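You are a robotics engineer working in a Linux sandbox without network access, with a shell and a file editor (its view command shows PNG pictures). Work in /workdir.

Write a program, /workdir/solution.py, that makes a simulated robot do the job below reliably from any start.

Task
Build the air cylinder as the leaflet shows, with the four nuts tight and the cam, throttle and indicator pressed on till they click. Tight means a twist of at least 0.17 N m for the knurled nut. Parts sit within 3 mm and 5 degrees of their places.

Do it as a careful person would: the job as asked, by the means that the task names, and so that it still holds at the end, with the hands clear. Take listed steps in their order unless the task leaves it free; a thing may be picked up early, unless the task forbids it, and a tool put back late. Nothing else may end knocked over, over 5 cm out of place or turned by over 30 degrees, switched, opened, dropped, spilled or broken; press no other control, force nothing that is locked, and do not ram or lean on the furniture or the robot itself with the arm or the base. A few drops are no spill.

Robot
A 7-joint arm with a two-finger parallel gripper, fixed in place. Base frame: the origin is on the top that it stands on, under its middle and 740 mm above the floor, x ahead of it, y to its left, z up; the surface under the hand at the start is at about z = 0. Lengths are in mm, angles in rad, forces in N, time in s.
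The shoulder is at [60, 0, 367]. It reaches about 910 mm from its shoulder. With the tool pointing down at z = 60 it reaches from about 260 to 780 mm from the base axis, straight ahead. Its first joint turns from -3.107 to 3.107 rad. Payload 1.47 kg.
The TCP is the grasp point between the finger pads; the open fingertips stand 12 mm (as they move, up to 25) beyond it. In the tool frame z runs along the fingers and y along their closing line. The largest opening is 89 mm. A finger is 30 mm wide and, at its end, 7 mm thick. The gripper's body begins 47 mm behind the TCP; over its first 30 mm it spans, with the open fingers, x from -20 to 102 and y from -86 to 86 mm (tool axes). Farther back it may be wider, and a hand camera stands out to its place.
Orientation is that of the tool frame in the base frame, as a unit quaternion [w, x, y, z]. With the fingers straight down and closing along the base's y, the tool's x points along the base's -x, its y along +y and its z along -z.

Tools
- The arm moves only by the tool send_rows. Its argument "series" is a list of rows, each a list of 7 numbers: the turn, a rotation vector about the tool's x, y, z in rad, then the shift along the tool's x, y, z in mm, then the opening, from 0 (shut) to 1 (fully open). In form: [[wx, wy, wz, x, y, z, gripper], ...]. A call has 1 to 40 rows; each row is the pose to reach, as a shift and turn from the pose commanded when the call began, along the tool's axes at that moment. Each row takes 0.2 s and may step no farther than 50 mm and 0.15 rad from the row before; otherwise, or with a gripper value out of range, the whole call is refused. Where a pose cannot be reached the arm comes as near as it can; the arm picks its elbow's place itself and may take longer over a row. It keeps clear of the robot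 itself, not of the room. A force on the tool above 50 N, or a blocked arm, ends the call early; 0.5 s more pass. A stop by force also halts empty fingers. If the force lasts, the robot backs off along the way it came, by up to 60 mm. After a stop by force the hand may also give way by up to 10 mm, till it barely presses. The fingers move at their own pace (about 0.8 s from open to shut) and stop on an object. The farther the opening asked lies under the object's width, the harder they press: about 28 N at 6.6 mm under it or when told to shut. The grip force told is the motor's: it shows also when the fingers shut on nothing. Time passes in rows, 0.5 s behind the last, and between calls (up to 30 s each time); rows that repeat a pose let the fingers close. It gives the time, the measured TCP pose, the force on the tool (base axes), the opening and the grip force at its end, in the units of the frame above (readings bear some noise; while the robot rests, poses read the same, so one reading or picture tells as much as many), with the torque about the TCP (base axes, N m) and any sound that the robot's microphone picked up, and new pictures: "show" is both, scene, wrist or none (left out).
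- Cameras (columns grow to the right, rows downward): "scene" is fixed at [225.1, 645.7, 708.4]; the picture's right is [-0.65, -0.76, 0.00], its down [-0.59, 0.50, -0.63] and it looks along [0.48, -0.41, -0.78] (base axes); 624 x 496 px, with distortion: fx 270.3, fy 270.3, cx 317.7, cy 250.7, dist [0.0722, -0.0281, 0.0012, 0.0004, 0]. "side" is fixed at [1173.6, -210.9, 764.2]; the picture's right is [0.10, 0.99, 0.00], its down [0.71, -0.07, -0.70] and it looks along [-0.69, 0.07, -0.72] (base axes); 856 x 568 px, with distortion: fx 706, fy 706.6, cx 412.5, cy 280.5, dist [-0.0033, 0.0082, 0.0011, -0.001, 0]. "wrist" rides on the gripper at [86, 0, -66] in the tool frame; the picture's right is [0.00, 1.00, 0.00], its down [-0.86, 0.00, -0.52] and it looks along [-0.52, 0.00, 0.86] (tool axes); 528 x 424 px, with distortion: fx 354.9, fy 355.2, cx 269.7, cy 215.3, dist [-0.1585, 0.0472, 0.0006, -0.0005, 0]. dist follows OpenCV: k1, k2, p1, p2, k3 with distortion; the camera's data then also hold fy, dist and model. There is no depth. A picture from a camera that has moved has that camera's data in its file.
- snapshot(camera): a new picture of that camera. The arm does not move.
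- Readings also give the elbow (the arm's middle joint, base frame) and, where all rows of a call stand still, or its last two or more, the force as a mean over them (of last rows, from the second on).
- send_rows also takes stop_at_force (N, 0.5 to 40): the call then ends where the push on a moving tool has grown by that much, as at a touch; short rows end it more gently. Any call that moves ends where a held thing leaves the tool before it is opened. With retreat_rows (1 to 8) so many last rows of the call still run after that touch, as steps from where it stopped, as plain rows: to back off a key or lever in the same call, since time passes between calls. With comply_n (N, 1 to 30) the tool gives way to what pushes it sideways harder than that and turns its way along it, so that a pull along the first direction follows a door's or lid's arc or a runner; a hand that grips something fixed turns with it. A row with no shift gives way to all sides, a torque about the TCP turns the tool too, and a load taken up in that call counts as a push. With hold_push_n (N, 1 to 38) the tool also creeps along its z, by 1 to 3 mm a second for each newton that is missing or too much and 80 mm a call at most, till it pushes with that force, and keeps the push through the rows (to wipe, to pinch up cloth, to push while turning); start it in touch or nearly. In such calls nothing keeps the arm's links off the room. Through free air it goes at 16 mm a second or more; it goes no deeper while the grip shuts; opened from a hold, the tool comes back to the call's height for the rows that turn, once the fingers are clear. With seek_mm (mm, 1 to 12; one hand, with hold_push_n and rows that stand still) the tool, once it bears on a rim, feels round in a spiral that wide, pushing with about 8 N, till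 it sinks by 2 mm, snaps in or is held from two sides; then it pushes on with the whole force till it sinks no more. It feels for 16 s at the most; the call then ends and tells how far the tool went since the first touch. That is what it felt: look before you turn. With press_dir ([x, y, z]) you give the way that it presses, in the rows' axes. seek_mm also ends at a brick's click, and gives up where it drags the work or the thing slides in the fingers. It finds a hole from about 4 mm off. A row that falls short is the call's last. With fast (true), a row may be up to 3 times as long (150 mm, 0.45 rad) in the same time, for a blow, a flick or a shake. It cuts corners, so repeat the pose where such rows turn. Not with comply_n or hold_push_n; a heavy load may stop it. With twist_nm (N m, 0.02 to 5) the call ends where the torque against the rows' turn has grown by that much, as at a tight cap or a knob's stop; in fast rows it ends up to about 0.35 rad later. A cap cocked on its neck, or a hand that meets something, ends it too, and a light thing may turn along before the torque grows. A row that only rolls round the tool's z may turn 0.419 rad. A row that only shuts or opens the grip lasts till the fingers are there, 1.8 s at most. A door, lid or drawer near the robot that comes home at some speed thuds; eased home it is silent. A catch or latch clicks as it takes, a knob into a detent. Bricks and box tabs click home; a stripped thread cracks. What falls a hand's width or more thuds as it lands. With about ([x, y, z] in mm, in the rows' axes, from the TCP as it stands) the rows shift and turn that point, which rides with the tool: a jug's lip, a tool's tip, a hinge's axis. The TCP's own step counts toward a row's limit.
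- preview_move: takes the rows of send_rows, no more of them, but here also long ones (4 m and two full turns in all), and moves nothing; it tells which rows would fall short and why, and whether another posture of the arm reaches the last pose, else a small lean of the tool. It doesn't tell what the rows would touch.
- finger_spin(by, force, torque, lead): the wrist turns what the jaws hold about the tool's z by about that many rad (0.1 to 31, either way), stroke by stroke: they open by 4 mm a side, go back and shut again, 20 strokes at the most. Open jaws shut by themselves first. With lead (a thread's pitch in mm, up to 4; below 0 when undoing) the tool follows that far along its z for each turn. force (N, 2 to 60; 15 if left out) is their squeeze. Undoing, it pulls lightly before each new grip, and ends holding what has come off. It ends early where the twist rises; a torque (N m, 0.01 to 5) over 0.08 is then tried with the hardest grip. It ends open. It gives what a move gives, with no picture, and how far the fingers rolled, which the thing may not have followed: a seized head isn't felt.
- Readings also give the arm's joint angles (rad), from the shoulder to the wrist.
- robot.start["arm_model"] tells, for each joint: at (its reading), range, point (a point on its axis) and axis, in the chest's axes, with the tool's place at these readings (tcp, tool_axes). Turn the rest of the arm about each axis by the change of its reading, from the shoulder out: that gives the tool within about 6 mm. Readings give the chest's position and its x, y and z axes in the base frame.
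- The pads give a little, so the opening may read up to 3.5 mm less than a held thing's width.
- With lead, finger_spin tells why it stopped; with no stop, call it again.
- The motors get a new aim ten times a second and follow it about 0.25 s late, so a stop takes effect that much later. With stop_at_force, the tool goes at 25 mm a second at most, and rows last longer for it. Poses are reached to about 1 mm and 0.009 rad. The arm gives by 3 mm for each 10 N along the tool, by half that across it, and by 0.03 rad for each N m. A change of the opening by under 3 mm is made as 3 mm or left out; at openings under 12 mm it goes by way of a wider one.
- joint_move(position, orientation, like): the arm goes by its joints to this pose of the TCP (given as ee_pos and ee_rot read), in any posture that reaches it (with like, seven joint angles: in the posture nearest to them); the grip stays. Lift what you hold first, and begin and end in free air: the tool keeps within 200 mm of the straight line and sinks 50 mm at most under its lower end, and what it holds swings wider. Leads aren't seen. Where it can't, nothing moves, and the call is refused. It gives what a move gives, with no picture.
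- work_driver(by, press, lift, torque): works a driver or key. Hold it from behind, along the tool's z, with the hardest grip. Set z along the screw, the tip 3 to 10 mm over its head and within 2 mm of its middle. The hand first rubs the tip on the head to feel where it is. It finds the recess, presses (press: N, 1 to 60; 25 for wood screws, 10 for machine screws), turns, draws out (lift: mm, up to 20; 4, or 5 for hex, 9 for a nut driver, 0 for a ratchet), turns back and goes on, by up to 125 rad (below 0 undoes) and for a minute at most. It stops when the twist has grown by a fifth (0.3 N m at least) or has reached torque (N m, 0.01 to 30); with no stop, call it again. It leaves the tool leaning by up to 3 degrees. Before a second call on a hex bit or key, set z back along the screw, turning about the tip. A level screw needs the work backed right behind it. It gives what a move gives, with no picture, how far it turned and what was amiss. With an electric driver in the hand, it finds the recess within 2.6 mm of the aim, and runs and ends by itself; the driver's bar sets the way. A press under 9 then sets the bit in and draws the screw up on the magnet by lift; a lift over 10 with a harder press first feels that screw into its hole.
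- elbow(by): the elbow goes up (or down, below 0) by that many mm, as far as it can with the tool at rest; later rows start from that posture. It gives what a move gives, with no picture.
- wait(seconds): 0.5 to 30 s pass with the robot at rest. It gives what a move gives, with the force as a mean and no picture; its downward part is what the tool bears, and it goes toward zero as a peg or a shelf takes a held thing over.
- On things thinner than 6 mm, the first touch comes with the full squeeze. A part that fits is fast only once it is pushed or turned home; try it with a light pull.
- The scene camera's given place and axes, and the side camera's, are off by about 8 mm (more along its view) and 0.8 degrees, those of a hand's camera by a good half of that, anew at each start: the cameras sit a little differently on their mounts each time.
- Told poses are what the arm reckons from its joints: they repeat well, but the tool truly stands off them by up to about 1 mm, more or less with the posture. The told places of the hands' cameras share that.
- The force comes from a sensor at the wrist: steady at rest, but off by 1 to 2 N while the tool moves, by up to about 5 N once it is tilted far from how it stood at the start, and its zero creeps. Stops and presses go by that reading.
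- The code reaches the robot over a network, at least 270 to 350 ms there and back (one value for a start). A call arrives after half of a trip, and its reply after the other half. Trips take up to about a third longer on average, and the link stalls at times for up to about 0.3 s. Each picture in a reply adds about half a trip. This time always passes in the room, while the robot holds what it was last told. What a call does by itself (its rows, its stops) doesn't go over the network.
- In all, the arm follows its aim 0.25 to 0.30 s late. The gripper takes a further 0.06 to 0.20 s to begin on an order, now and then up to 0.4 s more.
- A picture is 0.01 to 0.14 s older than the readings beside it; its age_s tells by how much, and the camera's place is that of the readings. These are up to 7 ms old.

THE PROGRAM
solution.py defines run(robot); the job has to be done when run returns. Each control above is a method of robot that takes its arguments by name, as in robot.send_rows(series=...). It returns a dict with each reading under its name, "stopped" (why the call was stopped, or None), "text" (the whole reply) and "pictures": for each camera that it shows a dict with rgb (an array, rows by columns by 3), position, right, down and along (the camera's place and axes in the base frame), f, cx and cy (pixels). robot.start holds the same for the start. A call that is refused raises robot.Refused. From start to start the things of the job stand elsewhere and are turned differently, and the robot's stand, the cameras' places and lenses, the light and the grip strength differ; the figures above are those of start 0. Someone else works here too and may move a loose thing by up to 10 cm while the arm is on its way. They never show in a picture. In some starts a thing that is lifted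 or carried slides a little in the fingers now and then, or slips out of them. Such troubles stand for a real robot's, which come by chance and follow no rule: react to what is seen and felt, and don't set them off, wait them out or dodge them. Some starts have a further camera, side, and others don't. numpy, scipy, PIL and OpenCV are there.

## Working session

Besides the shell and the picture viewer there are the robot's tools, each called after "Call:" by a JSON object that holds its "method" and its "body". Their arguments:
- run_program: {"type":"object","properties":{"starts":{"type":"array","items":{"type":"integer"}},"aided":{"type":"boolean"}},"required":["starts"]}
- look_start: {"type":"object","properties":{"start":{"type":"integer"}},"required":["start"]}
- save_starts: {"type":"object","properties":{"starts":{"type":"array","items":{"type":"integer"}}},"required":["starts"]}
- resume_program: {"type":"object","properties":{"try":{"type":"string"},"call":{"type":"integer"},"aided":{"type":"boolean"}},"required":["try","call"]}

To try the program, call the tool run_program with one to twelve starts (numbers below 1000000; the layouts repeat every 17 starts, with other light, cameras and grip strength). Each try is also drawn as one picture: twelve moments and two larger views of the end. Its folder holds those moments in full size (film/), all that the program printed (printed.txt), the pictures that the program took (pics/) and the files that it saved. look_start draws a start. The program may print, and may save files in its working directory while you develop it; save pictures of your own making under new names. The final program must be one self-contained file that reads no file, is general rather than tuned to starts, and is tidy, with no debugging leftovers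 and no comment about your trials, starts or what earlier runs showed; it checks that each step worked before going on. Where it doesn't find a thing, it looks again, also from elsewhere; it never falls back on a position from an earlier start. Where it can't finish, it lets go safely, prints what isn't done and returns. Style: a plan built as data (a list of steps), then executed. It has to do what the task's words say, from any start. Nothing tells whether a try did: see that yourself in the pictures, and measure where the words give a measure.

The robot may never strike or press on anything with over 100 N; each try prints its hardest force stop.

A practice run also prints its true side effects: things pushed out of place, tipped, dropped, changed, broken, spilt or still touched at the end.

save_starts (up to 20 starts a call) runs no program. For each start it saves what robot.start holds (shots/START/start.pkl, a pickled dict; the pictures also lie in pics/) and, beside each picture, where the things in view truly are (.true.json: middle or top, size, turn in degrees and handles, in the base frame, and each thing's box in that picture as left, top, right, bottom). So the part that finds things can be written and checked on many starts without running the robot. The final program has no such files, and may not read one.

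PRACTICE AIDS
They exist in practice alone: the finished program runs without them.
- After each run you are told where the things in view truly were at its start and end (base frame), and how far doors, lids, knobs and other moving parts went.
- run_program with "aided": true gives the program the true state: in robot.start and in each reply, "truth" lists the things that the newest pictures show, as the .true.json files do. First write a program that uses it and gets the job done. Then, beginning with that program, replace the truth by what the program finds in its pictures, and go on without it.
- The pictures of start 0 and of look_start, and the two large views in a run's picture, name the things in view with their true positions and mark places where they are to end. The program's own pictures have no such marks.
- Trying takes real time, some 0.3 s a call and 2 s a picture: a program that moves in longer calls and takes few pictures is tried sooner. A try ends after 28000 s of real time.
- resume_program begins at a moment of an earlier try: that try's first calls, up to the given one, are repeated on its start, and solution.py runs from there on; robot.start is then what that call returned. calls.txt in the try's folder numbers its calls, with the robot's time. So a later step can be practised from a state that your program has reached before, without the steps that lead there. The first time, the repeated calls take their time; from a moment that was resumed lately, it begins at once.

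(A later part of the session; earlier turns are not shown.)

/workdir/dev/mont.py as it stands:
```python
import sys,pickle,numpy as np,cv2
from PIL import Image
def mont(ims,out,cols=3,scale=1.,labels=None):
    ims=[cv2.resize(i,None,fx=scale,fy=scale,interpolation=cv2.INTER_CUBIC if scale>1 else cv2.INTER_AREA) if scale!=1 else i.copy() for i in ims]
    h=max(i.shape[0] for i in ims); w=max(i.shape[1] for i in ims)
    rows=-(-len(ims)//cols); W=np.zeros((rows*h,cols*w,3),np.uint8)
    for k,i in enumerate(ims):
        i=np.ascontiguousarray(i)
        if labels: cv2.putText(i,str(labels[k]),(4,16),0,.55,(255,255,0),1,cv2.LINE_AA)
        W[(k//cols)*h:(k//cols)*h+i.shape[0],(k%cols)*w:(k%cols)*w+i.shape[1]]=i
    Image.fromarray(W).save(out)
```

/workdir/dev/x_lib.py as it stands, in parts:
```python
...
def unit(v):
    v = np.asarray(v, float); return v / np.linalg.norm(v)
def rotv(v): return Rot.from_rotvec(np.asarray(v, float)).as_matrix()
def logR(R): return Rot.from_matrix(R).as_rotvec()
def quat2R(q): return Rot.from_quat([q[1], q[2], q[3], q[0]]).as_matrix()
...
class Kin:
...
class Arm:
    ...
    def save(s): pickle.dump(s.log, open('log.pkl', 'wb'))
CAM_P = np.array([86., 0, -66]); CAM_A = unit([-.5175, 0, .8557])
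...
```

```bash
cd /workdir; python3 - <<'E'
import sys; sys.path.insert(0,'dev')
from x_lib import *
np.set_printoptions(precision=2,suppress=True,linewidth=180)
R0=np.array([[0,1,0],[-.8557,0,-.5175],[-.5175,0,.8557]]).T
for run,s in(('004_start3',3),('003_start9',9)):
  L=pickle.load(open(f'runs/{run}/log.pkl','rb'))
  st=pickle.load(open(f'shots/{s}/start.pkl','rb')); K=Kin(st)
  for l in L:
    if l['cam']!='wrist': continue
    c=l['pic']; Rc=np.column_stack([c['right'],c['down'],c['along']])
    Rt=Rc@R0.T
    print(l['tag'].ljust(22),c['position']-l['p']-Rt@CAM_P, 1000*logR(Rt@l['R'].T),l['p'].round(), l['q'])
for i in range(17):
    d=pickle.load(open(f'shots/{i}/start.pkl','rb')); c=d['pictures']['wrist']; Rc=np.column_stack([c['right'],c['down'],c['along']]); R=quat2R(d['ee_rot'])
    print(i,c['position']-d['ee_pos']-Rc@R0.T@CAM_P, d['ee_pos'],c['age_s'])
E
```

```text
grip1                  [-1.15  1.2   0.44] [ 2.15  3.05 -0.1 ] [451. 131. 432.] [ 1.28 -0.8  -1.1   2.28  0.2   1.04 -2.98]
grip0.5                [-0.92  0.79  0.63] [ 1.09  1.22 -2.09] [451. 131. 432.] [ 1.31 -0.83 -1.11  2.28  0.17  1.04 -2.95]
grip0.22               [-0.78  0.97  0.65] [ 1.2   0.99 -2.42] [451. 131. 431.] [ 1.32 -0.85 -1.11  2.28  0.14  1.03 -2.93]
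grip0                  [-0.86  1.19  0.6 ] [ 1.18  0.33 -0.36] [451. 131. 431.] [ 1.33 -0.88 -1.12  2.29  0.11  1.02 -2.91]
grip1                  [-0.32  1.37  1.  ] [0.82 2.06 1.19] [450. 131. 432.] [-0.08 -0.25 -0.05  2.21  0.89  1.43 -1.95]
grip0.5                [-0.34  1.67  0.9 ] [0.82 2.26 0.71] [451. 131. 431.] [-0.08 -0.25 -0.05  2.21  0.89  1.43 -1.95]
grip0.22               [-0.34  1.67  0.9 ] [0.82 2.24 0.81] [451. 131. 431.] [-0.08 -0.25 -0.05  2.21  0.89  1.43 -1.95]
grip0                  [-0.38  1.7   1.  ] [-0.35  1.96 -0.77] [451. 131. 432.] [-0.08 -0.25 -0.05  2.21  0.89  1.44 -1.96]
grip1                  [-0.05  0.62  0.38] [ 1.19  2.1  -0.78] [451. 132. 431.] [-0.14 -0.25  0.    2.21  0.9   1.44  1.18]
grip0.5                [-0.23  0.73  0.16] [ 0.99  2.29 -0.89] [451. 131. 432.] [-0.14 -0.25  0.    2.2   0.9   1.44  1.18]
grip0.22               [-0.21  0.79  0.29] [ 0.39  0.4  -2.12] [450. 131. 431.] [-0.14 -0.25 -0.    2.21  0.9   1.45  1.18]
grip0                  [0.12 1.03 0.59] [ 0.7   2.08 -0.87] [450. 131. 432.] [-0.14 -0.26  0.    2.21  0.9   1.44  1.19]
cylinder base_0        [-0.49  0.9   1.1 ] [ 0.1   1.86 -0.89] [ 310. -186.  182.] [-0.93 -0.42  0.36  3.01 -1.06  0.24  1.74]
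cylinder base_1        [-0.97  1.22  0.38] [-0.03  1.81 -0.53] [ 305. -230.  168.] [-0.73 -0.13 -0.02  2.72 -0.02  0.56  1.96]
cylinder base_2        [0.06 1.01 0.78] [-1.37  1.88 -0.54] [ 337. -288.  147.] [-0.88  0.4  -0.02  2.06  0.21  1.16  0.27]
cylinder base_3        [0.47 1.5  0.55] [0.94 0.46 0.65] [ 417. -195.  121.] [-0.26  0.69 -0.01  1.78 -0.4   1.45 -0.34]
cylinder base_4        [-0.26  2.37  0.63] [-0.45  1.09 -2.28] [ 325. -207.  168.] [-0.59 -0.13 -0.07  2.72 -0.02  0.56 -1.94]
cylinder base_5        [-0.64  1.88  0.04] [ 1.96  0.61 -0.87] [ 313. -157.  147.] [-0.65 -0.22  0.21  2.94 -1.22  0.39 -0.99]
cylinder base_6        [-0.07  1.3   0.8 ] [ 0.03  1.24 -1.17] [ 334. -234.  168.] [-0.69 -0.06 -0.02  2.64 -0.    0.56 -0.  ]
cylinder barrel_0      [-0.17  1.3   1.02] [ 0.2   0.97 -0.66] [448. -65.  84.] [-0.12  0.46 -0.05  2.84 -0.04 -0.69  0.04]
cylinder barrel_1      [-0.17  1.09  1.09] [ 1.55 -0.28 -1.62] [476. -71.  97.] [-0.14  0.32 -0.03  2.42  0.02  0.41 -0.02]
cylinder barrel_2      [0.23 1.14 0.67] [-0.65  1.11 -0.12] [514. -77.  90.] [-0.16  0.8  -0.    1.59 -0.    1.36  0.  ]
cylinder barrel_3      [0.23 1.5  0.9 ] [ 1.57 -1.2  -1.12] [524. -79.  82.] [-0.16  1.13 -0.01  1.08  0.01  1.78  0.  ]
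piston_0               [-0.16  1.1   0.96] [ 0.18  0.83 -0.44] [ 524. -410.  182.] [-0.7   0.47 -0.02  2.11  0.01  0.02 -0.01]
piston_1               [-0.72  0.46  0.86] [-1.65  2.37 -1.58] [ 536. -442.  169.] [-0.74  0.79 -0.01  1.35  0.01  1.    1.97]
piston_3               [0.18 1.77 0.67] [ 2.26 -0.46 -1.4 ] [ 617. -359.  122.] [-0.33  1.31  0.04  0.69 -0.81  1.55 -0.99]
piston_4               [0.02 1.68 0.89] [ 0.48  2.04 -1.8 ] [ 558. -419.  168.] [-0.7   0.79  0.01  1.36 -0.01  0.99 -1.97]
piston_5               [-0.37  1.43  0.4 ] [ 2.13  1.89 -1.38] [ 572. -372.  148.] [-0.45  0.72 -0.06  1.61 -0.64  0.81 -1.33]
piston_6               [0.21 1.11 0.78] [-0.13  0.42 -1.65] [ 566. -447.  168.] [-0.72  0.89 -0.01  1.17  0.01  1.08 -0.01]
stop sleeve_0          [-0.85  1.09  0.64] [1.74 0.75 0.01] [ 626. -368.   44.] [-0.39  1.28 -0.06  0.88 -0.52  1.18  2.07]
stop sleeve_2          [-0.4   1.76  0.18] [1.94 2.24 0.1 ] [ 605. -384.   61.] [-0.4   0.99 -0.1   1.42 -0.78  0.73 -1.22]
return spring_0        [-0.37  0.98  1.09] [-0.58  1.97 -1.  ] [ 484. -246.   55.] [-0.3   0.73 -0.05  1.87 -0.57  0.9   2.49]
return spring_1        [-0.64  0.89  0.77] [ 0.95  1.93 -0.41] [ 470. -264.   71.] [-0.56  0.53 -0.01  2.16  0.02  0.45  2.01]
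return spring_2        [0.56 0.69 1.25] [-0.62 -0.8  -2.58] [ 468. -281.   72.] [-0.61  0.95  0.    1.37  0.    1.42  0.  ]
return spring_3        [1.1  0.88 0.25] [ 0.74  0.   -0.53] [ 476. -282.   68.] [-0.54  1.25 -0.01  0.89 -0.1   1.8  -0.13]
front cap_0            [-0.05  1.1   0.66] [-0.67  2.77 -1.68] [ 640. -310.   67.] [-0.48  0.85 -0.    1.87  0.01 -0.12 -0.  ]
front cap_1            [-0.04  1.41  0.92] [ 0.35  2.3  -0.23] [ 666. -324.   80.] [-0.47  1.09 -0.02  1.08  0.03  0.97 -0.01]
front cap_3            [-0.28  1.83  0.  ] [ 1.35  2.44 -1.28] [ 686. -288.   66.] [-0.16  1.27 -0.07  0.95 -0.86  1.18 -1.03]
guide bush_0           [-0.25  1.06  1.01] [-0.06  1.37 -0.02] [ 528. -217.   46.] [-0.22  0.76 -0.05  1.85 -0.68  0.82  2.4 ]
guide bush_1           [-0.    1.68  0.88] [-0.87 -0.29 -0.42] [ 491. -252.   62.] [-0.51  0.58 -0.02  2.1   0.02  0.46 -0.63]
guide bush_2           [0.95 1.33 1.17] [ 0.52 -1.65 -0.35] [ 522. -252.   61.] [-0.4   1.06 -0.02  1.2  -0.16  1.46 -0.25]
guide bush_3           [0.07 1.44 0.89] [ 1.68 -0.04 -2.84] [ 522. -233.   58.] [-0.17  0.9  -0.04  1.63 -0.73  1.18 -0.6 ]
knurled nut_0          [0.04 1.21 0.97] [ 0.45  1.93 -0.84] [ 590. -185.   44.] [-0.35  0.76  0.02  2.23  0.04 -0.39 -0.04]
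knurled nut_1          [0.1  1.3  0.78] [ 0.24  0.94 -0.06] [ 611. -192.   59.] [-0.33  0.78 -0.01  1.73  0.01  0.62 -0.01]
knurled nut_2          [0.35 1.35 1.12] [ 0.24  0.54 -0.11] [ 635. -190.   58.] [-0.17  1.25  0.04  0.88 -0.46  1.47 -0.66]
knurled nut_3          [0.14 1.57 0.61] [ 1.59  1.04 -0.57] [ 641. -180.   55.] [-0.07  1.38  0.    0.72 -0.62  1.59 -0.76]
air throttle_2         [0.27 1.35 0.71] [ 1.53 -0.81 -0.58] [255.  34.  60.] [ 0.22  0.31  0.01  2.66 -0.11  0.78 -0.03]
air throttle_3         [-0.01  1.83  0.54] [ 2.21 -0.68  0.26] [262.  40.  55.] [ 0.33  0.48  0.01  2.46 -0.19  0.99 -0.04]
pressure indicator_0   [-0.17  0.74  1.09] [-1.26  2.36  0.55] [356. -57.  42.] [-0.75  0.4   0.62  2.77 -2.2   0.68  2.83]
pressure indicator_1   [0.14 0.62 1.08] [ 0.86 -0.1  -2.58] [373. -72.  57.] [-0.23  0.27 -0.    2.75 -0.01  0.12  0.84]
pressure indicator_2   [-0.54  1.62  0.24] [ 0.57  1.07 -1.15] [373. -74.  58.] [-0.34  0.3   0.26  2.72 -2.01  0.6  -0.26]
pressure indicator_3   [-0.64  0.88 -0.37] [ 0.08  2.17 -1.04] [364. -68.  54.] [-0.37  0.37  0.41  2.83 -2.27  0.93 -0.09]
leaf-140_0.72          [-0.92  0.75  0.09] [0.13 0.57 3.07] [ 332. -456.  286.] [-1.    0.23  0.03  1.89 -0.18  1.02 -1.56]
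leaf0_0.72             [-0.36  0.51  0.56] [1.98 0.19 0.3 ] [ 242. -348.  283.] [-1.01 -0.22 -0.01  2.42 -0.19  0.93 -1.59]
leaf140_0.72           [0.17 0.23 0.51] [2.02 3.51 0.26] [ 155. -237.  285.] [-0.9  -0.79 -0.16  2.81 -0.29  1.11 -1.56]
leaf140_0.45           [-0.78  0.36  0.73] [ 0.14 -3.21  0.8 ] [ 184. -215.  213.] [-0.85 -0.65 -0.11  2.96 -0.29  0.85 -1.41]
leaf0_0.45             [-0.72  0.79  0.93] [-2.14 -1.74  2.68] [ 271. -325.  213.] [-0.79 -0.09 -0.14  2.51 -0.24  0.74 -1.43]
leaf-140_0.45          [-0.59  0.17  0.57] [-2.75 -2.12  2.02] [ 360. -431.  214.] [-0.79  0.32 -0.13  1.99 -0.15  0.84 -1.5 ]
leaf-140_0.2           [0.12 0.57 0.5 ] [-2.7  -4.68  0.3 ] [ 378. -418.  149.] [-0.87  0.44 -0.03  2.01 -0.06  0.69 -1.54]
leaf0_0.2              [-0.58  0.3   0.9 ] [2.09 1.29 0.15] [ 290. -308.  148.] [-0.86  0.07 -0.05  2.56 -0.09  0.51 -1.51]
leaf140_0.2            [-0.37  0.09  0.76] [ 3.84  1.48 -0.03] [ 202. -200.  148.] [-0.88 -0.4  -0.07  3.03 -0.16  0.5  -1.49]
0 [ 0.7  -1.24  1.  ] [443.4, -133.7, 317.2] 0.021
1 [-0.   -1.04 -1.55] [462.2, -22.6, 309.0] 0.023
2 [-0.06 -1.58  0.75] [455.9, -82.2, 294.4] 0.11
3 [-0.73  1.28  0.72] [329.0, -404.0, 261.4] 0.124
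4 [-1.76  0.04  0.83] [232.2, -398.9, 283.0] 0.039
5 [-1.16 -0.83  0.63] [383.1, -329.1, 335.0] 0.019
6 [0.59 0.06 0.75] [346.3, 139.8, 336.5] 0.045
7 [-1.74 -1.16  0.65] [368.7, -310.0, 249.9] 0.084
8 [-0.78  1.6   0.68] [411.1, 212.3, 334.6] 0.065
9 [-1.58  0.08  0.53] [456.3, -77.5, 279.0] 0.028
10 [ 0.42 -0.84  0.28] [407.6, -344.1, 356.3] 0.043
11 [ 2.87  1.5  -4.32] [462.8, -6.1, 320.4] 0.136
12 [0.21 1.51 0.68] [474.5, 245.0, 300.9] 0.037
13 [0.58 0.85 0.57] [525.9, -93.8, 261.2] 0.03
14 [0.94 0.34 0.79] [462.2, -21.1, 302.9] 0.034
15 [-2.13 -0.08  0.56] [325.8, -304.5, 346.8] 0.11
16 [0.   1.39 0.9 ] [471.4, 75.6, 303.7] 0.014
```

```bash
cd /workdir/dev && cat > x_vis.py <<'E'
from x_lib import *
from scipy.optimize import least_squares
CAM_R = np.array([[0, 1, 0], [-.8557, 0, -.5175], [-.5175, 0, .8557]]).T
CAM_R = Rot.from_matrix(CAM_R).as_matrix()
def T(R=np.eye(3), p=(0, 0, 0)):
    M = np.eye(4); M[:3, :3] = R; M[:3, 3] = p; return M
def inv(M): return T(M[:3, :3].T, -M[:3, :3].T @ M[:3, 3])
def app(M, X): return X @ M[:3, :3].T + M[:3, 3]
def twist(v): return T(rotv(v[3:6]), v[:3])
def planar(x, y, a, z=0): return T(rotv([0, 0, a]), (x, y, z))
MOUNT = T(CAM_R, CAM_P)
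class View:
    def __init__(s, pic, gap=89):
        s.rgb = pic['rgb']; s.K = np.array([pic['f'], pic['fy'], pic['cx'], pic['cy']]); s.dist = np.array(pic['dist']); s.gap = gap
        s.told = T(Rot.from_matrix(np.column_stack([pic['right'], pic['down'], pic['along']])).as_matrix(), pic['position'])
        s.tool = s.told @ inv(MOUNT)
        s.im = cv2.GaussianBlur(s.rgb.astype(np.float32), (0, 0), .6)
    def proj(s, X):
        z = np.maximum(X[:, 2], 1); x = X[:, 0] / z; y = X[:, 1] / z; r = np.minimum(x * x + y * y, 2); k1, k2, p1, p2, k3 = s.dist
        g = 1 + r * (k1 + r * (k2 + r * k3))
        return np.stack([s.K[0] * (x * g + 2 * p1 * x * y + p2 * (r + 2 * x * x)) + s.K[2], s.K[1] * (y * g + p1 * (r + 2 * y * y) + 2 * p2 * x * y) + s.K[3]], 1)
    def rays(s, uv):
        Km = np.array([[s.K[0], 0, s.K[2]], [0, s.K[1], s.K[3]], [0, 0, 1]])
        n = cv2.undistortPointsIter(np.asarray(uv, float).reshape(-1, 1, 2), Km, s.dist, None, None, (3, 20, 1e-6)).reshape(-1, 2)
        return np.c_[n, np.ones(len(n))]
class Shape:
    def __init__(s, rings=(), walls=(), lines=(), cyls=(), boxes=()):
        s.rings, s.walls, s.lines, s.cyls, s.boxes = list(rings), list(walls), list(lines), list(cyls), list(boxes)
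    def samples(s, eye):
        X, D, I = [], [], []; k = 0
        for x, y, z, r, n in s.rings:
            a = np.arange(n) * 2 * np.pi / n; c, sn = np.cos(a), np.sin(a)
            X.append(np.c_[x + r * c, y + r * sn, np.full(n, z)]); D.append(np.c_[-sn, c, 0 * c]); I += [k] * n; k += 1
        for x, y, z0, z1, r, n in s.walls:
            d = math.hypot(eye[0] - x, eye[1] - y); a0 = math.atan2(eye[1] - y, eye[0] - x); da = math.acos(min(r / d, 1))
            for a in (a0 - da, a0 + da):
                X.append(np.c_[np.full(n, x + r * math.cos(a)), np.full(n, y + r * math.sin(a)), z0 + (z1 - z0) * (np.arange(n) + .5) / n]); D.append(np.tile(Z, (n, 1))); I += [k] * n
            k += 1
        for a, b, n in s.lines:
            a, b = np.array(a, float), np.array(b, float)
            X.append(a + (b - a) * ((np.arange(n) + .5) / n)[:, None]); D.append(np.tile(unit(b - a), (n, 1))); I += [k] * n; k += 1
        return np.vstack(X), np.vstack(D), np.array(I)
    def hides(s, eye, X, grow=-.3):
        d = X - eye; d = np.where(np.abs(d) < 1e-9, 1e-9, d); out = np.zeros(len(X), bool)
        for x, y, z0, z1, r in s.cyls:
            o = eye[:2] - (x, y); a = (d[:, :2] ** 2).sum(1); b = d[:, :2] @ o; disc = b * b - a * (o @ o - (r + grow) ** 2); sq = np.sqrt(np.maximum(disc, 0))
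            ta, tb = (z0 - grow - eye[2]) / d[:, 2], (z1 + grow - eye[2]) / d[:, 2]
            lo = np.maximum(np.maximum((-b - sq) / a, np.minimum(ta, tb)), 0); hi = np.minimum(np.minimum((-b + sq) / a, np.maximum(ta, tb)), 1)
            out |= (disc > 0) & (lo < hi)
        for b in s.boxes:
            ta, tb = (np.array(b[0::2]) - grow - eye) / d, (np.array(b[1::2]) + grow - eye) / d
            out |= np.maximum(np.minimum(ta, tb).max(1), 0) < np.minimum(np.maximum(ta, tb).min(1), 1)
        return out
def tip(gap): return math.sqrt(55 ** 2 - (gap / 2 - 9) ** 2) - 29.9
def fingers(gap):
    h, t = gap / 2, tip(gap); B = []
    for y0, y1, z0, z1, w in ((0, 7, t - 39, t, 16), (0, 13, t - 45, t - 6, 12), (0, 36, t - 75, t - 38, 14)):
        B += [(-w, w, h + y0, h + y1, z0, z1), (-w, w, -h - y1, -h - y0, z0, z1)]
    return Shape(boxes=B)
def rect(x0, x1, y0, y1, z, cut=3, step=5):
    nx, ny = int((x1 - x0) / step), int((y1 - y0) / step)
    return [((x0 + cut, y, z), (x1 - cut, y, z), nx) for y in (y0, y1)] + [((x, y0 + cut, z), (x, y1 - cut, z), ny) for x in (x0, x1)]
def visible(v, shape, C, mount=MOUNT, X=None):
    eye = inv(C)[:3, 3]
    if X is None: X = shape.samples(eye)[0]
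    Xc = app(C, X); uv = v.proj(Xc); h, w = v.rgb.shape[:2]
    ok = ~shape.hides(eye, X) & (Xc[:, 2] > 20) & (uv[:, 0] > 4) & (uv[:, 0] < w - 5) & (uv[:, 1] > 4) & (uv[:, 1] < h - 5)
    if mount is not None: ok &= ~fingers(v.gap).hides(mount[:3, 3], app(mount, Xc), 1.)
    return ok
def measure(v, shape, C, reach, mount=MOUNT):
    X, D, I = shape.samples(inv(C)[:3, 3]); ok = visible(v, shape, C, mount, X)
    uv = v.proj(app(C, X)); t = v.proj(app(C, X + .1 * D)) - uv; ln = np.linalg.norm(t, axis=1); t /= ln[:, None] + 1e-9; n = np.c_[t[:, 1], -t[:, 0]]
    s = np.arange(-reach - 1, reach + 1.01, .25)
    prof = 0
    for o in (-1, 0, 1):
        G = (uv[:, None] + n[:, None] * s[None, :, None] + o * t[:, None]).astype(np.float32)
        prof = prof + cv2.remap(v.im, G[..., 0], G[..., 1], cv2.INTER_CUBIC, borderMode=cv2.BORDER_REPLICATE) / 3
    g = np.linalg.norm(prof[:, 4:] - prof[:, :-4], axis=2); s = s[2:-2]
    pk = (g[:, 1:-1] >= g[:, :-2]) & (g[:, 1:-1] > g[:, 2:])
    sc = np.where(pk, g[:, 1:-1] * np.exp(-.5 * (s[1:-1] / (.7 * reach)) ** 2), 0); k = sc.argmax(1) + 1; r = np.arange(len(k))
    a, b, c = g[r, k - 1], g[r, k], g[r, k + 1]
    off = s[k] + .25 * .5 * (a - c) / np.minimum(a - 2 * b + c, -1e-6) * (sc.max(1) > 0)
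    w = ok * (sc.max(1) > 0) * np.clip((b - 3) / 12, 0, 1)
    return uv + n * off[:, None], n, w, ok, I
def fit(scene, x0, sig, reaches=(8, 5, 3, 2, 2), mount=MOUNT):
    """scene(x) -> list of (view, shape, C)"""
    x0 = np.array(x0, float); x = x0.copy(); sig = np.array(sig, float)
    def pts(x): return [v.proj(app(C, sh.samples(inv(C)[:3, 3])[0])) for v, sh, C in scene(x)]
    for reach in reaches:
        M = [measure(v, sh, C, reach, mount) for v, sh, C in scene(x)]
        tg, n, w = (np.concatenate([m[i] for m in M]) for i in range(3))
        res = lambda x: ((np.vstack(pts(x)) - tg) * n).sum(1)
        r0 = res(x); h = np.minimum(sig, 1) * 1e-3
        J = np.stack([(res(x + h[i] * np.eye(len(x))[i]) - r0) / h[i] for i in range(len(x))], 1)
        d = np.zeros(len(x))
        for it in range(12):
            r = r0 + J @ d; c = max(reach * .8 ** it * .6, .35); W = w / (1 + (r / c) ** 2) ** 2
            H = J.T @ (J * W[:, None]) + np.diag(1 / sig ** 2)
            d = -np.linalg.solve(H, J.T @ (W * r0) + (x - x0) / sig ** 2)
        x = x + d
    r = res(x); ok = np.concatenate([m[3] for m in M])
    return x, dict(score=float((w * (np.abs(r) < .7)).sum() / max(ok.sum(), 1)), n=int(ok.sum()), rms=float(np.sqrt((W * r * r).sum() / max(W.sum(), 1e-9))), sd=np.sqrt(np.diag(np.linalg.inv(H))), r=r, w=w, I=np.concatenate([m[4] for m in M]))
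def overlay(v, items, scale=3, crop=True, mount=MOUNT, pad=15):
    im = cv2.resize(v.rgb, None, fx=scale, fy=scale, interpolation=cv2.INTER_CUBIC); A = []
    for sh, C in items:
        X = sh.samples(inv(C)[:3, 3])[0]; uv = v.proj(app(C, X))[visible(v, sh, C, mount)]; A.append(uv)
        for p in uv: cv2.circle(im, tuple(int(k) for k in ((p + .5) * scale - .5) * 16), 16, (255, 0, 255), -1, cv2.LINE_AA, 4)
    if crop:
        A = np.vstack(A); lo = np.maximum(A.min(0) - pad, 0).astype(int) * scale; hi = (A.max(0) + pad).astype(int) * scale
        im = im[lo[1]:hi[1], lo[0]:hi[0]]
    return im
E
cd /workdir; python3 - <<'E'
import sys; sys.path.insert(0,'dev')
from x_vis import *
from mont import *
L=pickle.load(open('runs/004_start3/log.pkl','rb'))
ims=[]
for i in (24,25,28,30):
    im=cv2.resize(L[i]['pic']['rgb'][20:340,130:410],None,fx=3.5,fy=3.5,interpolation=cv2.INTER_CUBIC)
    for x in range(140,410,20):
        cv2.line(im,(int((x-130+.5)*3.5),0),(int((x-130+.5)*3.5),10),(255,255,0)); cv2.putText(im,str(x),(int((x-130)*3.5)-12,24),0,.45,(255,255,0))
    for y in range(40,340,20):
        cv2.line(im,(0,int((y-20+.5)*3.5)),(10,int((y-20+.5)*3.5)),(255,255,0)); cv2.putText(im,str(y),(12,int((y-20)*3.5)+6),0,.45,(255,255,0))
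    ims.append(im)
mont(ims,'v/a.png',2)
E
```

```text
(no output)
```

View /workdir/v/a.png

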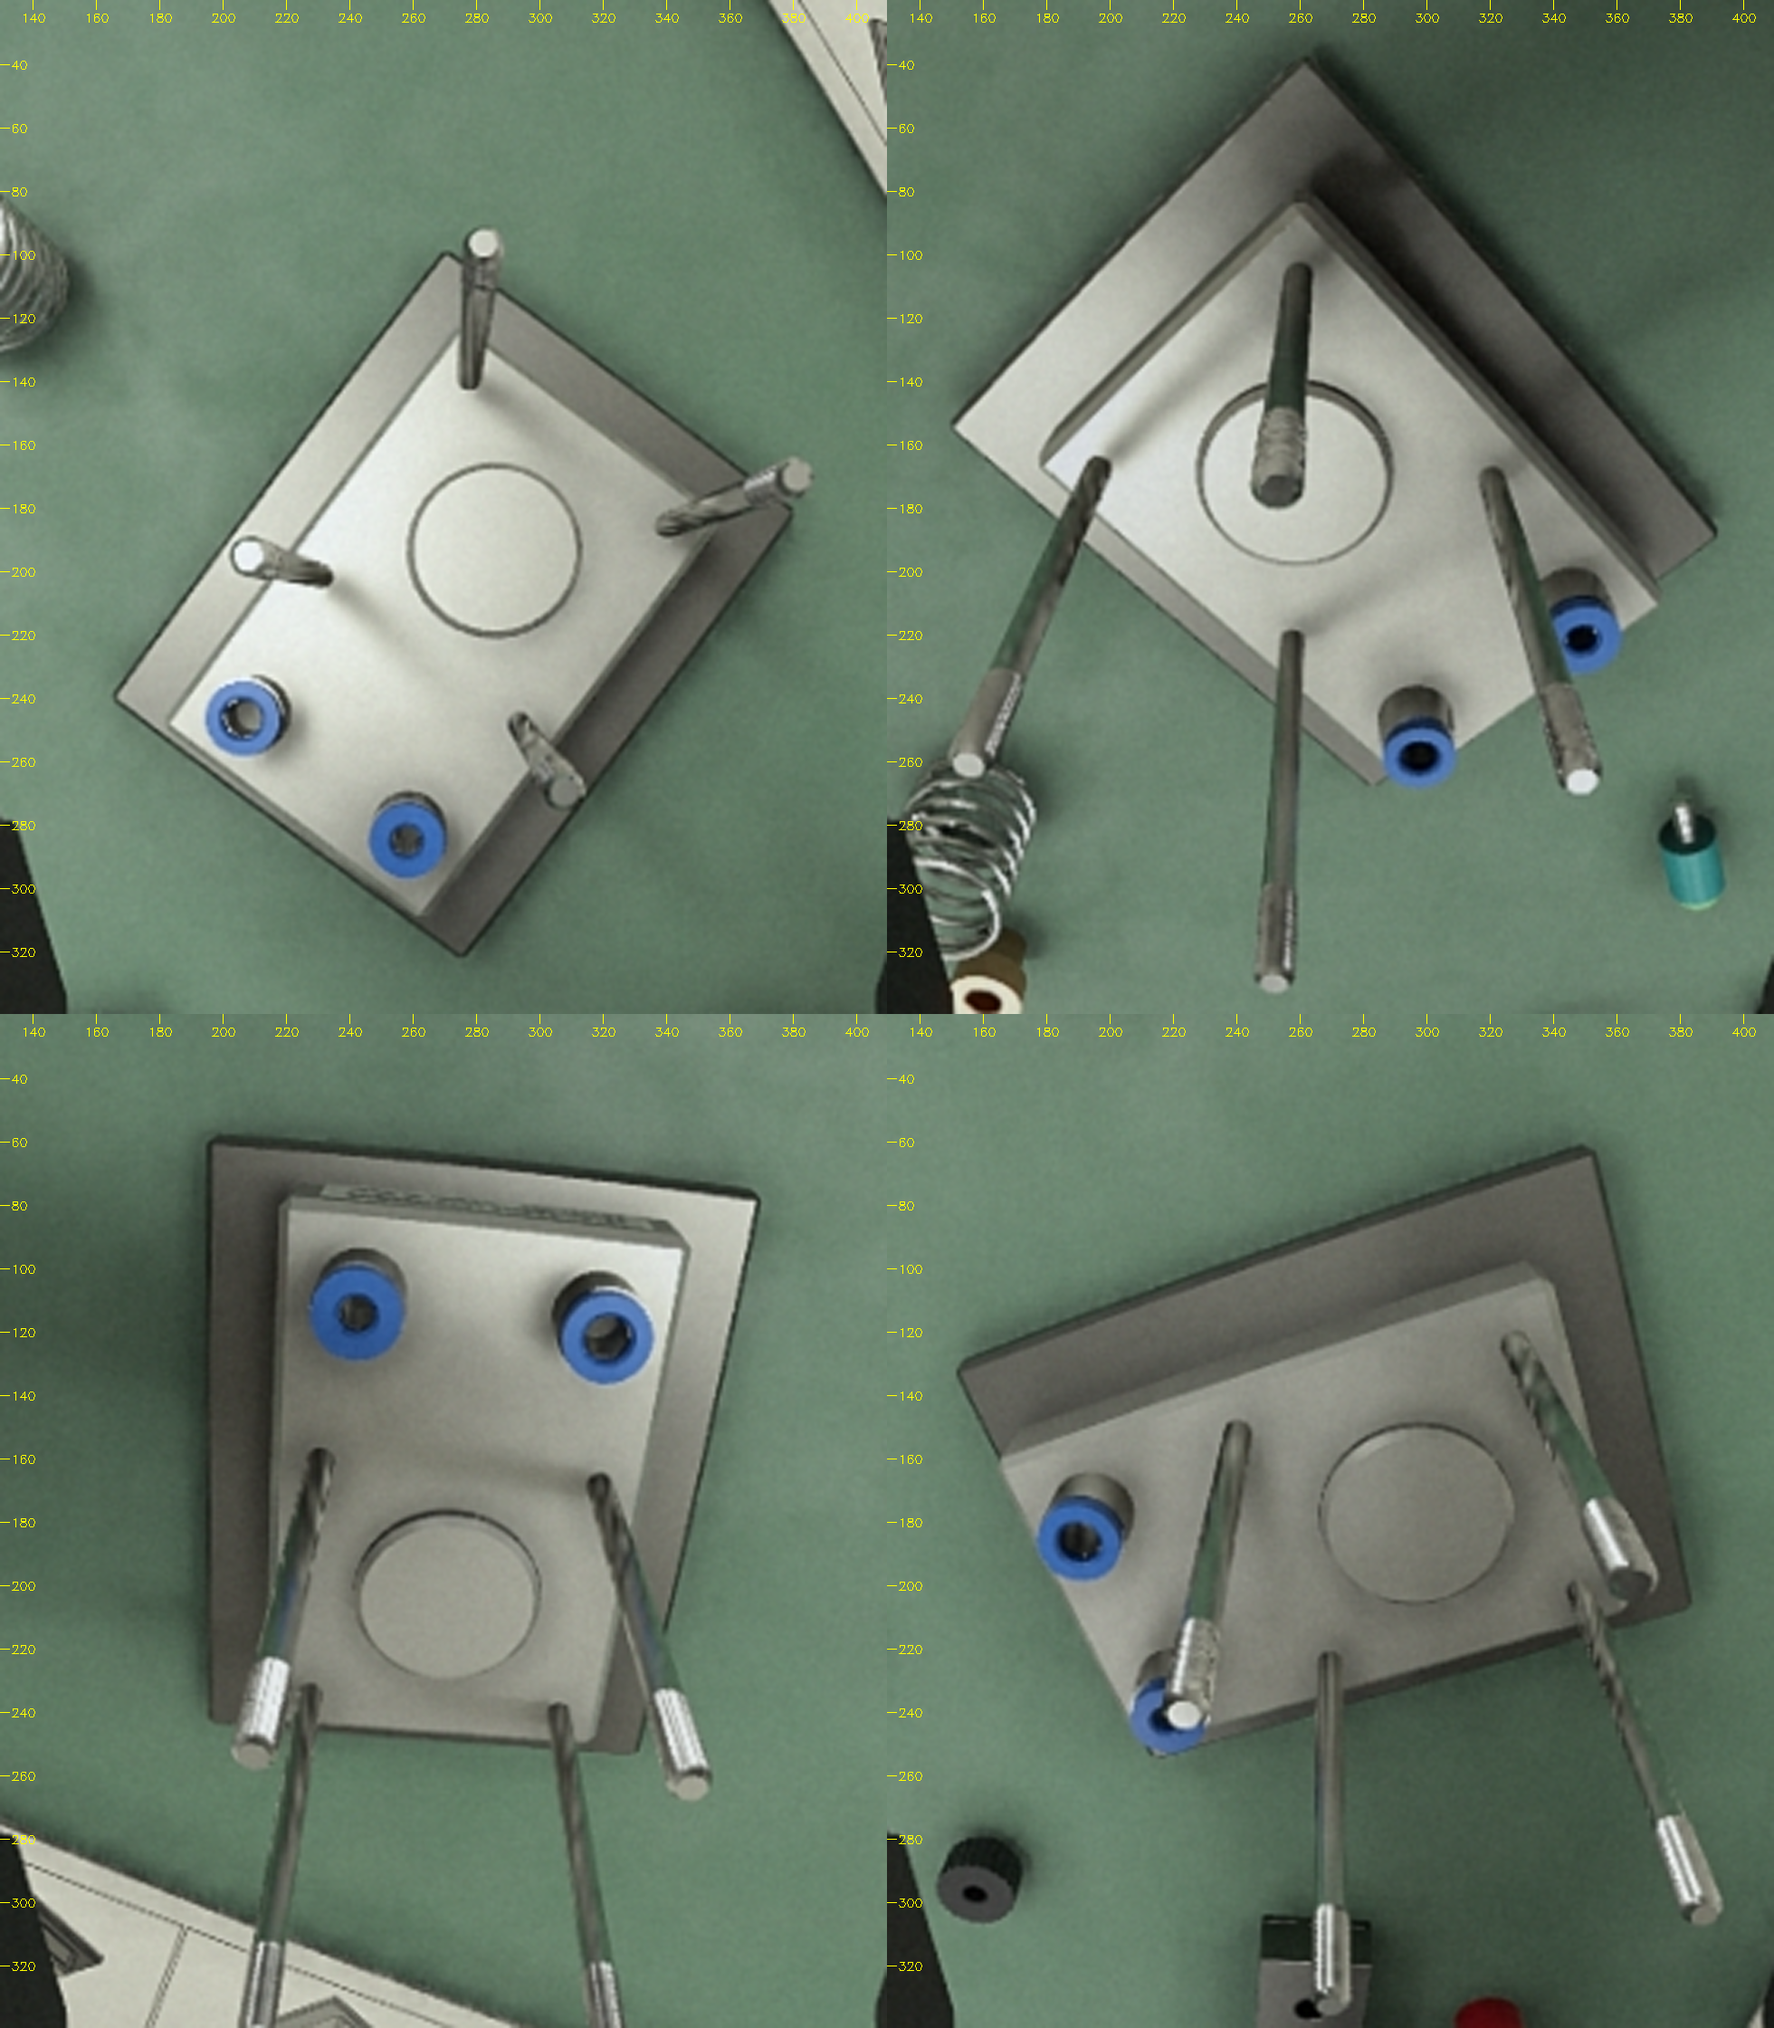

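```bash
cd /workdir; cat > dev/g1.py <<'E'
import sys; sys.path.insert(0,'dev')
from x_vis import *
from mont import *
np.set_printoptions(precision=2,suppress=True,linewidth=180)
L=pickle.load(open('runs/004_start3/log.pkl','rb'))
obs={24:((0,0),dict(big=(248,725),small=(412,847),sp=(499,556),rmm=(251,561),rpm=(569,797),rmp=(488,245),rpp=(803,481),pmm=(116,704),ppm=(466,966),pmp=(451,255),ppp=(800,515),bmm=(170,730),bpm=(426,924))),
28:((0,1024),dict(small=(361,1324),big=(612,1350),sp=(452,1613),rpm=(256,1771),rmm=(698,1805),ppm=(212,1152),pmm=(768,1206),ppp=(211,1738),pmp=(645,1769),bpm=(292,1220),bmm=(696,1260))),
25:((896,0),dict(big=(1433,762),small=(1598,645),sp=(1308,482),rpp=(1290,493),rpm=(1598,789),rmp=(978,771),rmm=(1286,993),ppp=(1322,58),pmp=(961,430),ppm=(1735,538),pmm=(1388,794))),
30:((896,1024),dict(big=(1091,1554),sp=(1431,1530),rmm=(1197,1730),rmp=(1647,1600),rpp=(1716,1932),rpm=(1344,2025),pmm=(968,1385),pmp=(1610,1162),ppp=(1708,1618)))}
V={i:View(L[i]['pic']) for i in obs}
def pt(n,g):
    px,py,pz,sz,r,rz,y0,plz,bx,by,bz=g
    s={'m':-1,'p':1}
    if n=='big': return (-px,py,pz)
    if n=='small': return (px,py,pz)
    if n=='sp': return (0,0,sz)
    if n[0]=='r': return (s[n[1]]*r,s[n[2]]*r,rz)
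    if n[0]=='p': return (s[n[1]]*55,y0+s[n[2]]*70,plz)
    return (s[n[1]]*bx,by,bz)
def res(x):
    B=planar(*x[:3]); M=MOUNT@twist(x[3:9]); out=[]
    for i,(o,d) in obs.items():
        v=V[i]; C=inv(v.tool@M)@B
        uv=v.proj(app(C,np.array([pt(n,x[9:]) for n in d])))
        out.append((uv-((np.array(list(d.values()))-o)/3.2+(129.5,19.5))).ravel())
    return np.concatenate(out+[[x[14]-126]])
x0=np.r_[315,-240,math.radians(158),np.zeros(6),22,-60,40,28,28,126,-18,6,38,-75,25]
r=least_squares(res,x0); print(r.x,np.sqrt((r.fun**2).mean()),np.degrees(r.x[2]),r.x[6:9]*1000)
print(app(planar(*r.x[:3]),np.array([0,r.x[15],0])))
np.save('dev/g1.npy',r.x)
E
python3 dev/g1.py
```

```text
[ 314.45 -235.44    2.76   -2.21    3.88   -4.25   -0.     -0.      0.     22.2   -62.72   44.34   32.06   28.25  127.14  -15.18    8.07   36.9   -77.24   30.29] 0.44637327674384875 158.20922646715024 [-1.92 -3.23  4.61]
[ 320.08 -221.35    0.  ]
```

```bash
cd /workdir; cat > dev/g2.py <<'E'
import sys; sys.path.insert(0,'dev')
from x_vis import *
from mont import *
np.set_printoptions(precision=2,suppress=True,linewidth=180)
L=pickle.load(open('runs/004_start3/log.pkl','rb'))
V=[View(L[i]['pic']) for i in range(24,31)]
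names='px py pz pr h1 h2 sz sr r rr rz y0 plz plx ply bx by0 by1 bz pb'.split()
g0=[22,-62,44,8.5,4.5,3.5,32,19,28,3,126,-15,8,55,70,38,-78,38,29,8.5]
def base(g):
    px,py,pz,pr,h1,h2,sz,sr,r,rr,rz,y0,plz,plx,ply,bx,by0,by1,bz,pb=g
    R=[(sx*r,sy*r) for sx in(-1,1) for sy in(-1,1)]
    rc=lambda x0,x1,y0,y1,z:[((x0+4,y,z),(x1-4,y,z),16) for y in (y0,y1)]+[((x,y0+4,z),(x,y1-4,z),22) for x in(x0,x1)]
    return Shape(rings=[(-px,py,pz,pr,28),(px,py,pz,pr,28),(-px,py,pz,h1,16),(px,py,pz,h2,16),(0,0,sz,sr,40)]+[(x,y,rz,2.2,8) for x,y in R],
      walls=[(x,y,bz+4,rz-4,rr,20) for x,y in R]+[(s*px,py,bz+1,pz-5,pb,4) for s in(-1,1)],
      lines=rc(-plx,plx,y0-ply,y0+ply,plz)+rc(-bx,bx,by0,by1,bz),
      cyls=[(x,y,bz,rz,rr) for x,y in R]+[(s*px,py,bz,pz,pr) for s in(-1,1)]+[(0,0,bz,sz,sr)],
      boxes=[(-plx,plx,y0-ply,y0+ply,2,plz),(-bx,bx,by0,by1,plz,bz)])
a=np.load('dev/g1.npy'); n=len(g0)
def scene(x):
    B=planar(*x[:3],x[3]); M=MOUNT@twist(x[4:10]); sh=base(x[10:10+n])
    return [(v,sh,inv(v.tool@twist(x[10+n+6*k:16+n+6*k])@M)@B) for k,v in enumerate(V)]
x0=np.r_[a[:3],0,a[3:9],g0,np.zeros(42)]
sig=np.r_[5,5,.1,3,5,5,5,.02,.02,.02,np.full(n,2.),np.tile([.3,.3,.3,.001,.001,.001],7)]
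sig[10+names.index('rz')]=.01
x,info=fit(scene,x0,sig,(6,4,3,2,2,1.5,1.5),MOUNT@twist(a[3:9]))
print(x[:4],np.degrees(x[2]),x[4:7],x[7:10]*1000,info['score'],info['rms'])
print({k:(round(v,2),round(s*.3,2)) for k,v,s in zip(names,x[10:],info['sd'][10:])})
print(x[10+n:].reshape(-1,6)*[1,1,1,1e3,1e3,1e3])
np.save('dev/g2.npy',x)
mont([overlay(v,[(sh,C)],3,mount=MOUNT@twist(x[4:10])) for v,sh,C in scene(x)[:4]],'v/a.png',2)
E
time python3 dev/g2.py
```

```text
[ 314.47 -235.39    2.76    0.65] 158.01219038295832 [-2.28  3.43 -2.47] [-3.25 -2.73  8.21] 0.7373550483464125 0.17393112889347737
{'px': (np.float64(22.04), np.float64(0.05)), 'py': (np.float64(-62.19), np.float64(0.13)), 'pz': (np.float64(45.69), np.float64(0.18)), 'pr': (np.float64(7.98), np.float64(0.02)), 'h1': (np.float64(4.79), np.float64(0.04)), 'h2': (np.float64(3.79), np.float64(0.03)), 'sz': (np.float64(32.38), np.float64(0.21)), 'sr': (np.float64(19.26), np.float64(0.05)), 'r': (np.float64(28.07), np.float64(0.06)), 'rr': (np.float64(2.74), np.float64(0.01)), 'rz': (np.float64(126.0), np.float64(0.0)), 'y0': (np.float64(-14.88), np.float64(0.04)), 'plz': (np.float64(7.19), np.float64(0.26)), 'plx': (np.float64(54.16), np.float64(0.12)), 'ply': (np.float64(69.85), np.float64(0.15)), 'bx': (np.float64(38.14), np.float64(0.08)), 'by0': (np.float64(-78.2), np.float64(0.17)), 'by1': (np.float64(38.16), np.float64(0.09)), 'bz': (np.float64(27.61), np.float64(0.21)), 'pb': (np.float64(8.48), np.float64(0.03))}
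[[ 0.06 -0.12 -0.06  0.14  0.1  -0.01]
 [-0.05  0.03 -0.08 -0.07 -0.12 -0.09]
 [ 0.1   0.23  0.08 -0.11  0.21 -0.11]
 [ 0.08 -0.22  0.08  0.19  0.17  0.09]
 [-0.1   0.05  0.   -0.21 -0.14  0.08]
 [-0.11  0.07 -0.04 -0.08 -0.17  0.05]
 [ 0.01 -0.03  0.02  0.13 -0.05  0.  ]]
real	0m4.572s
user	0m5.374s
sys	0m0.164s
```

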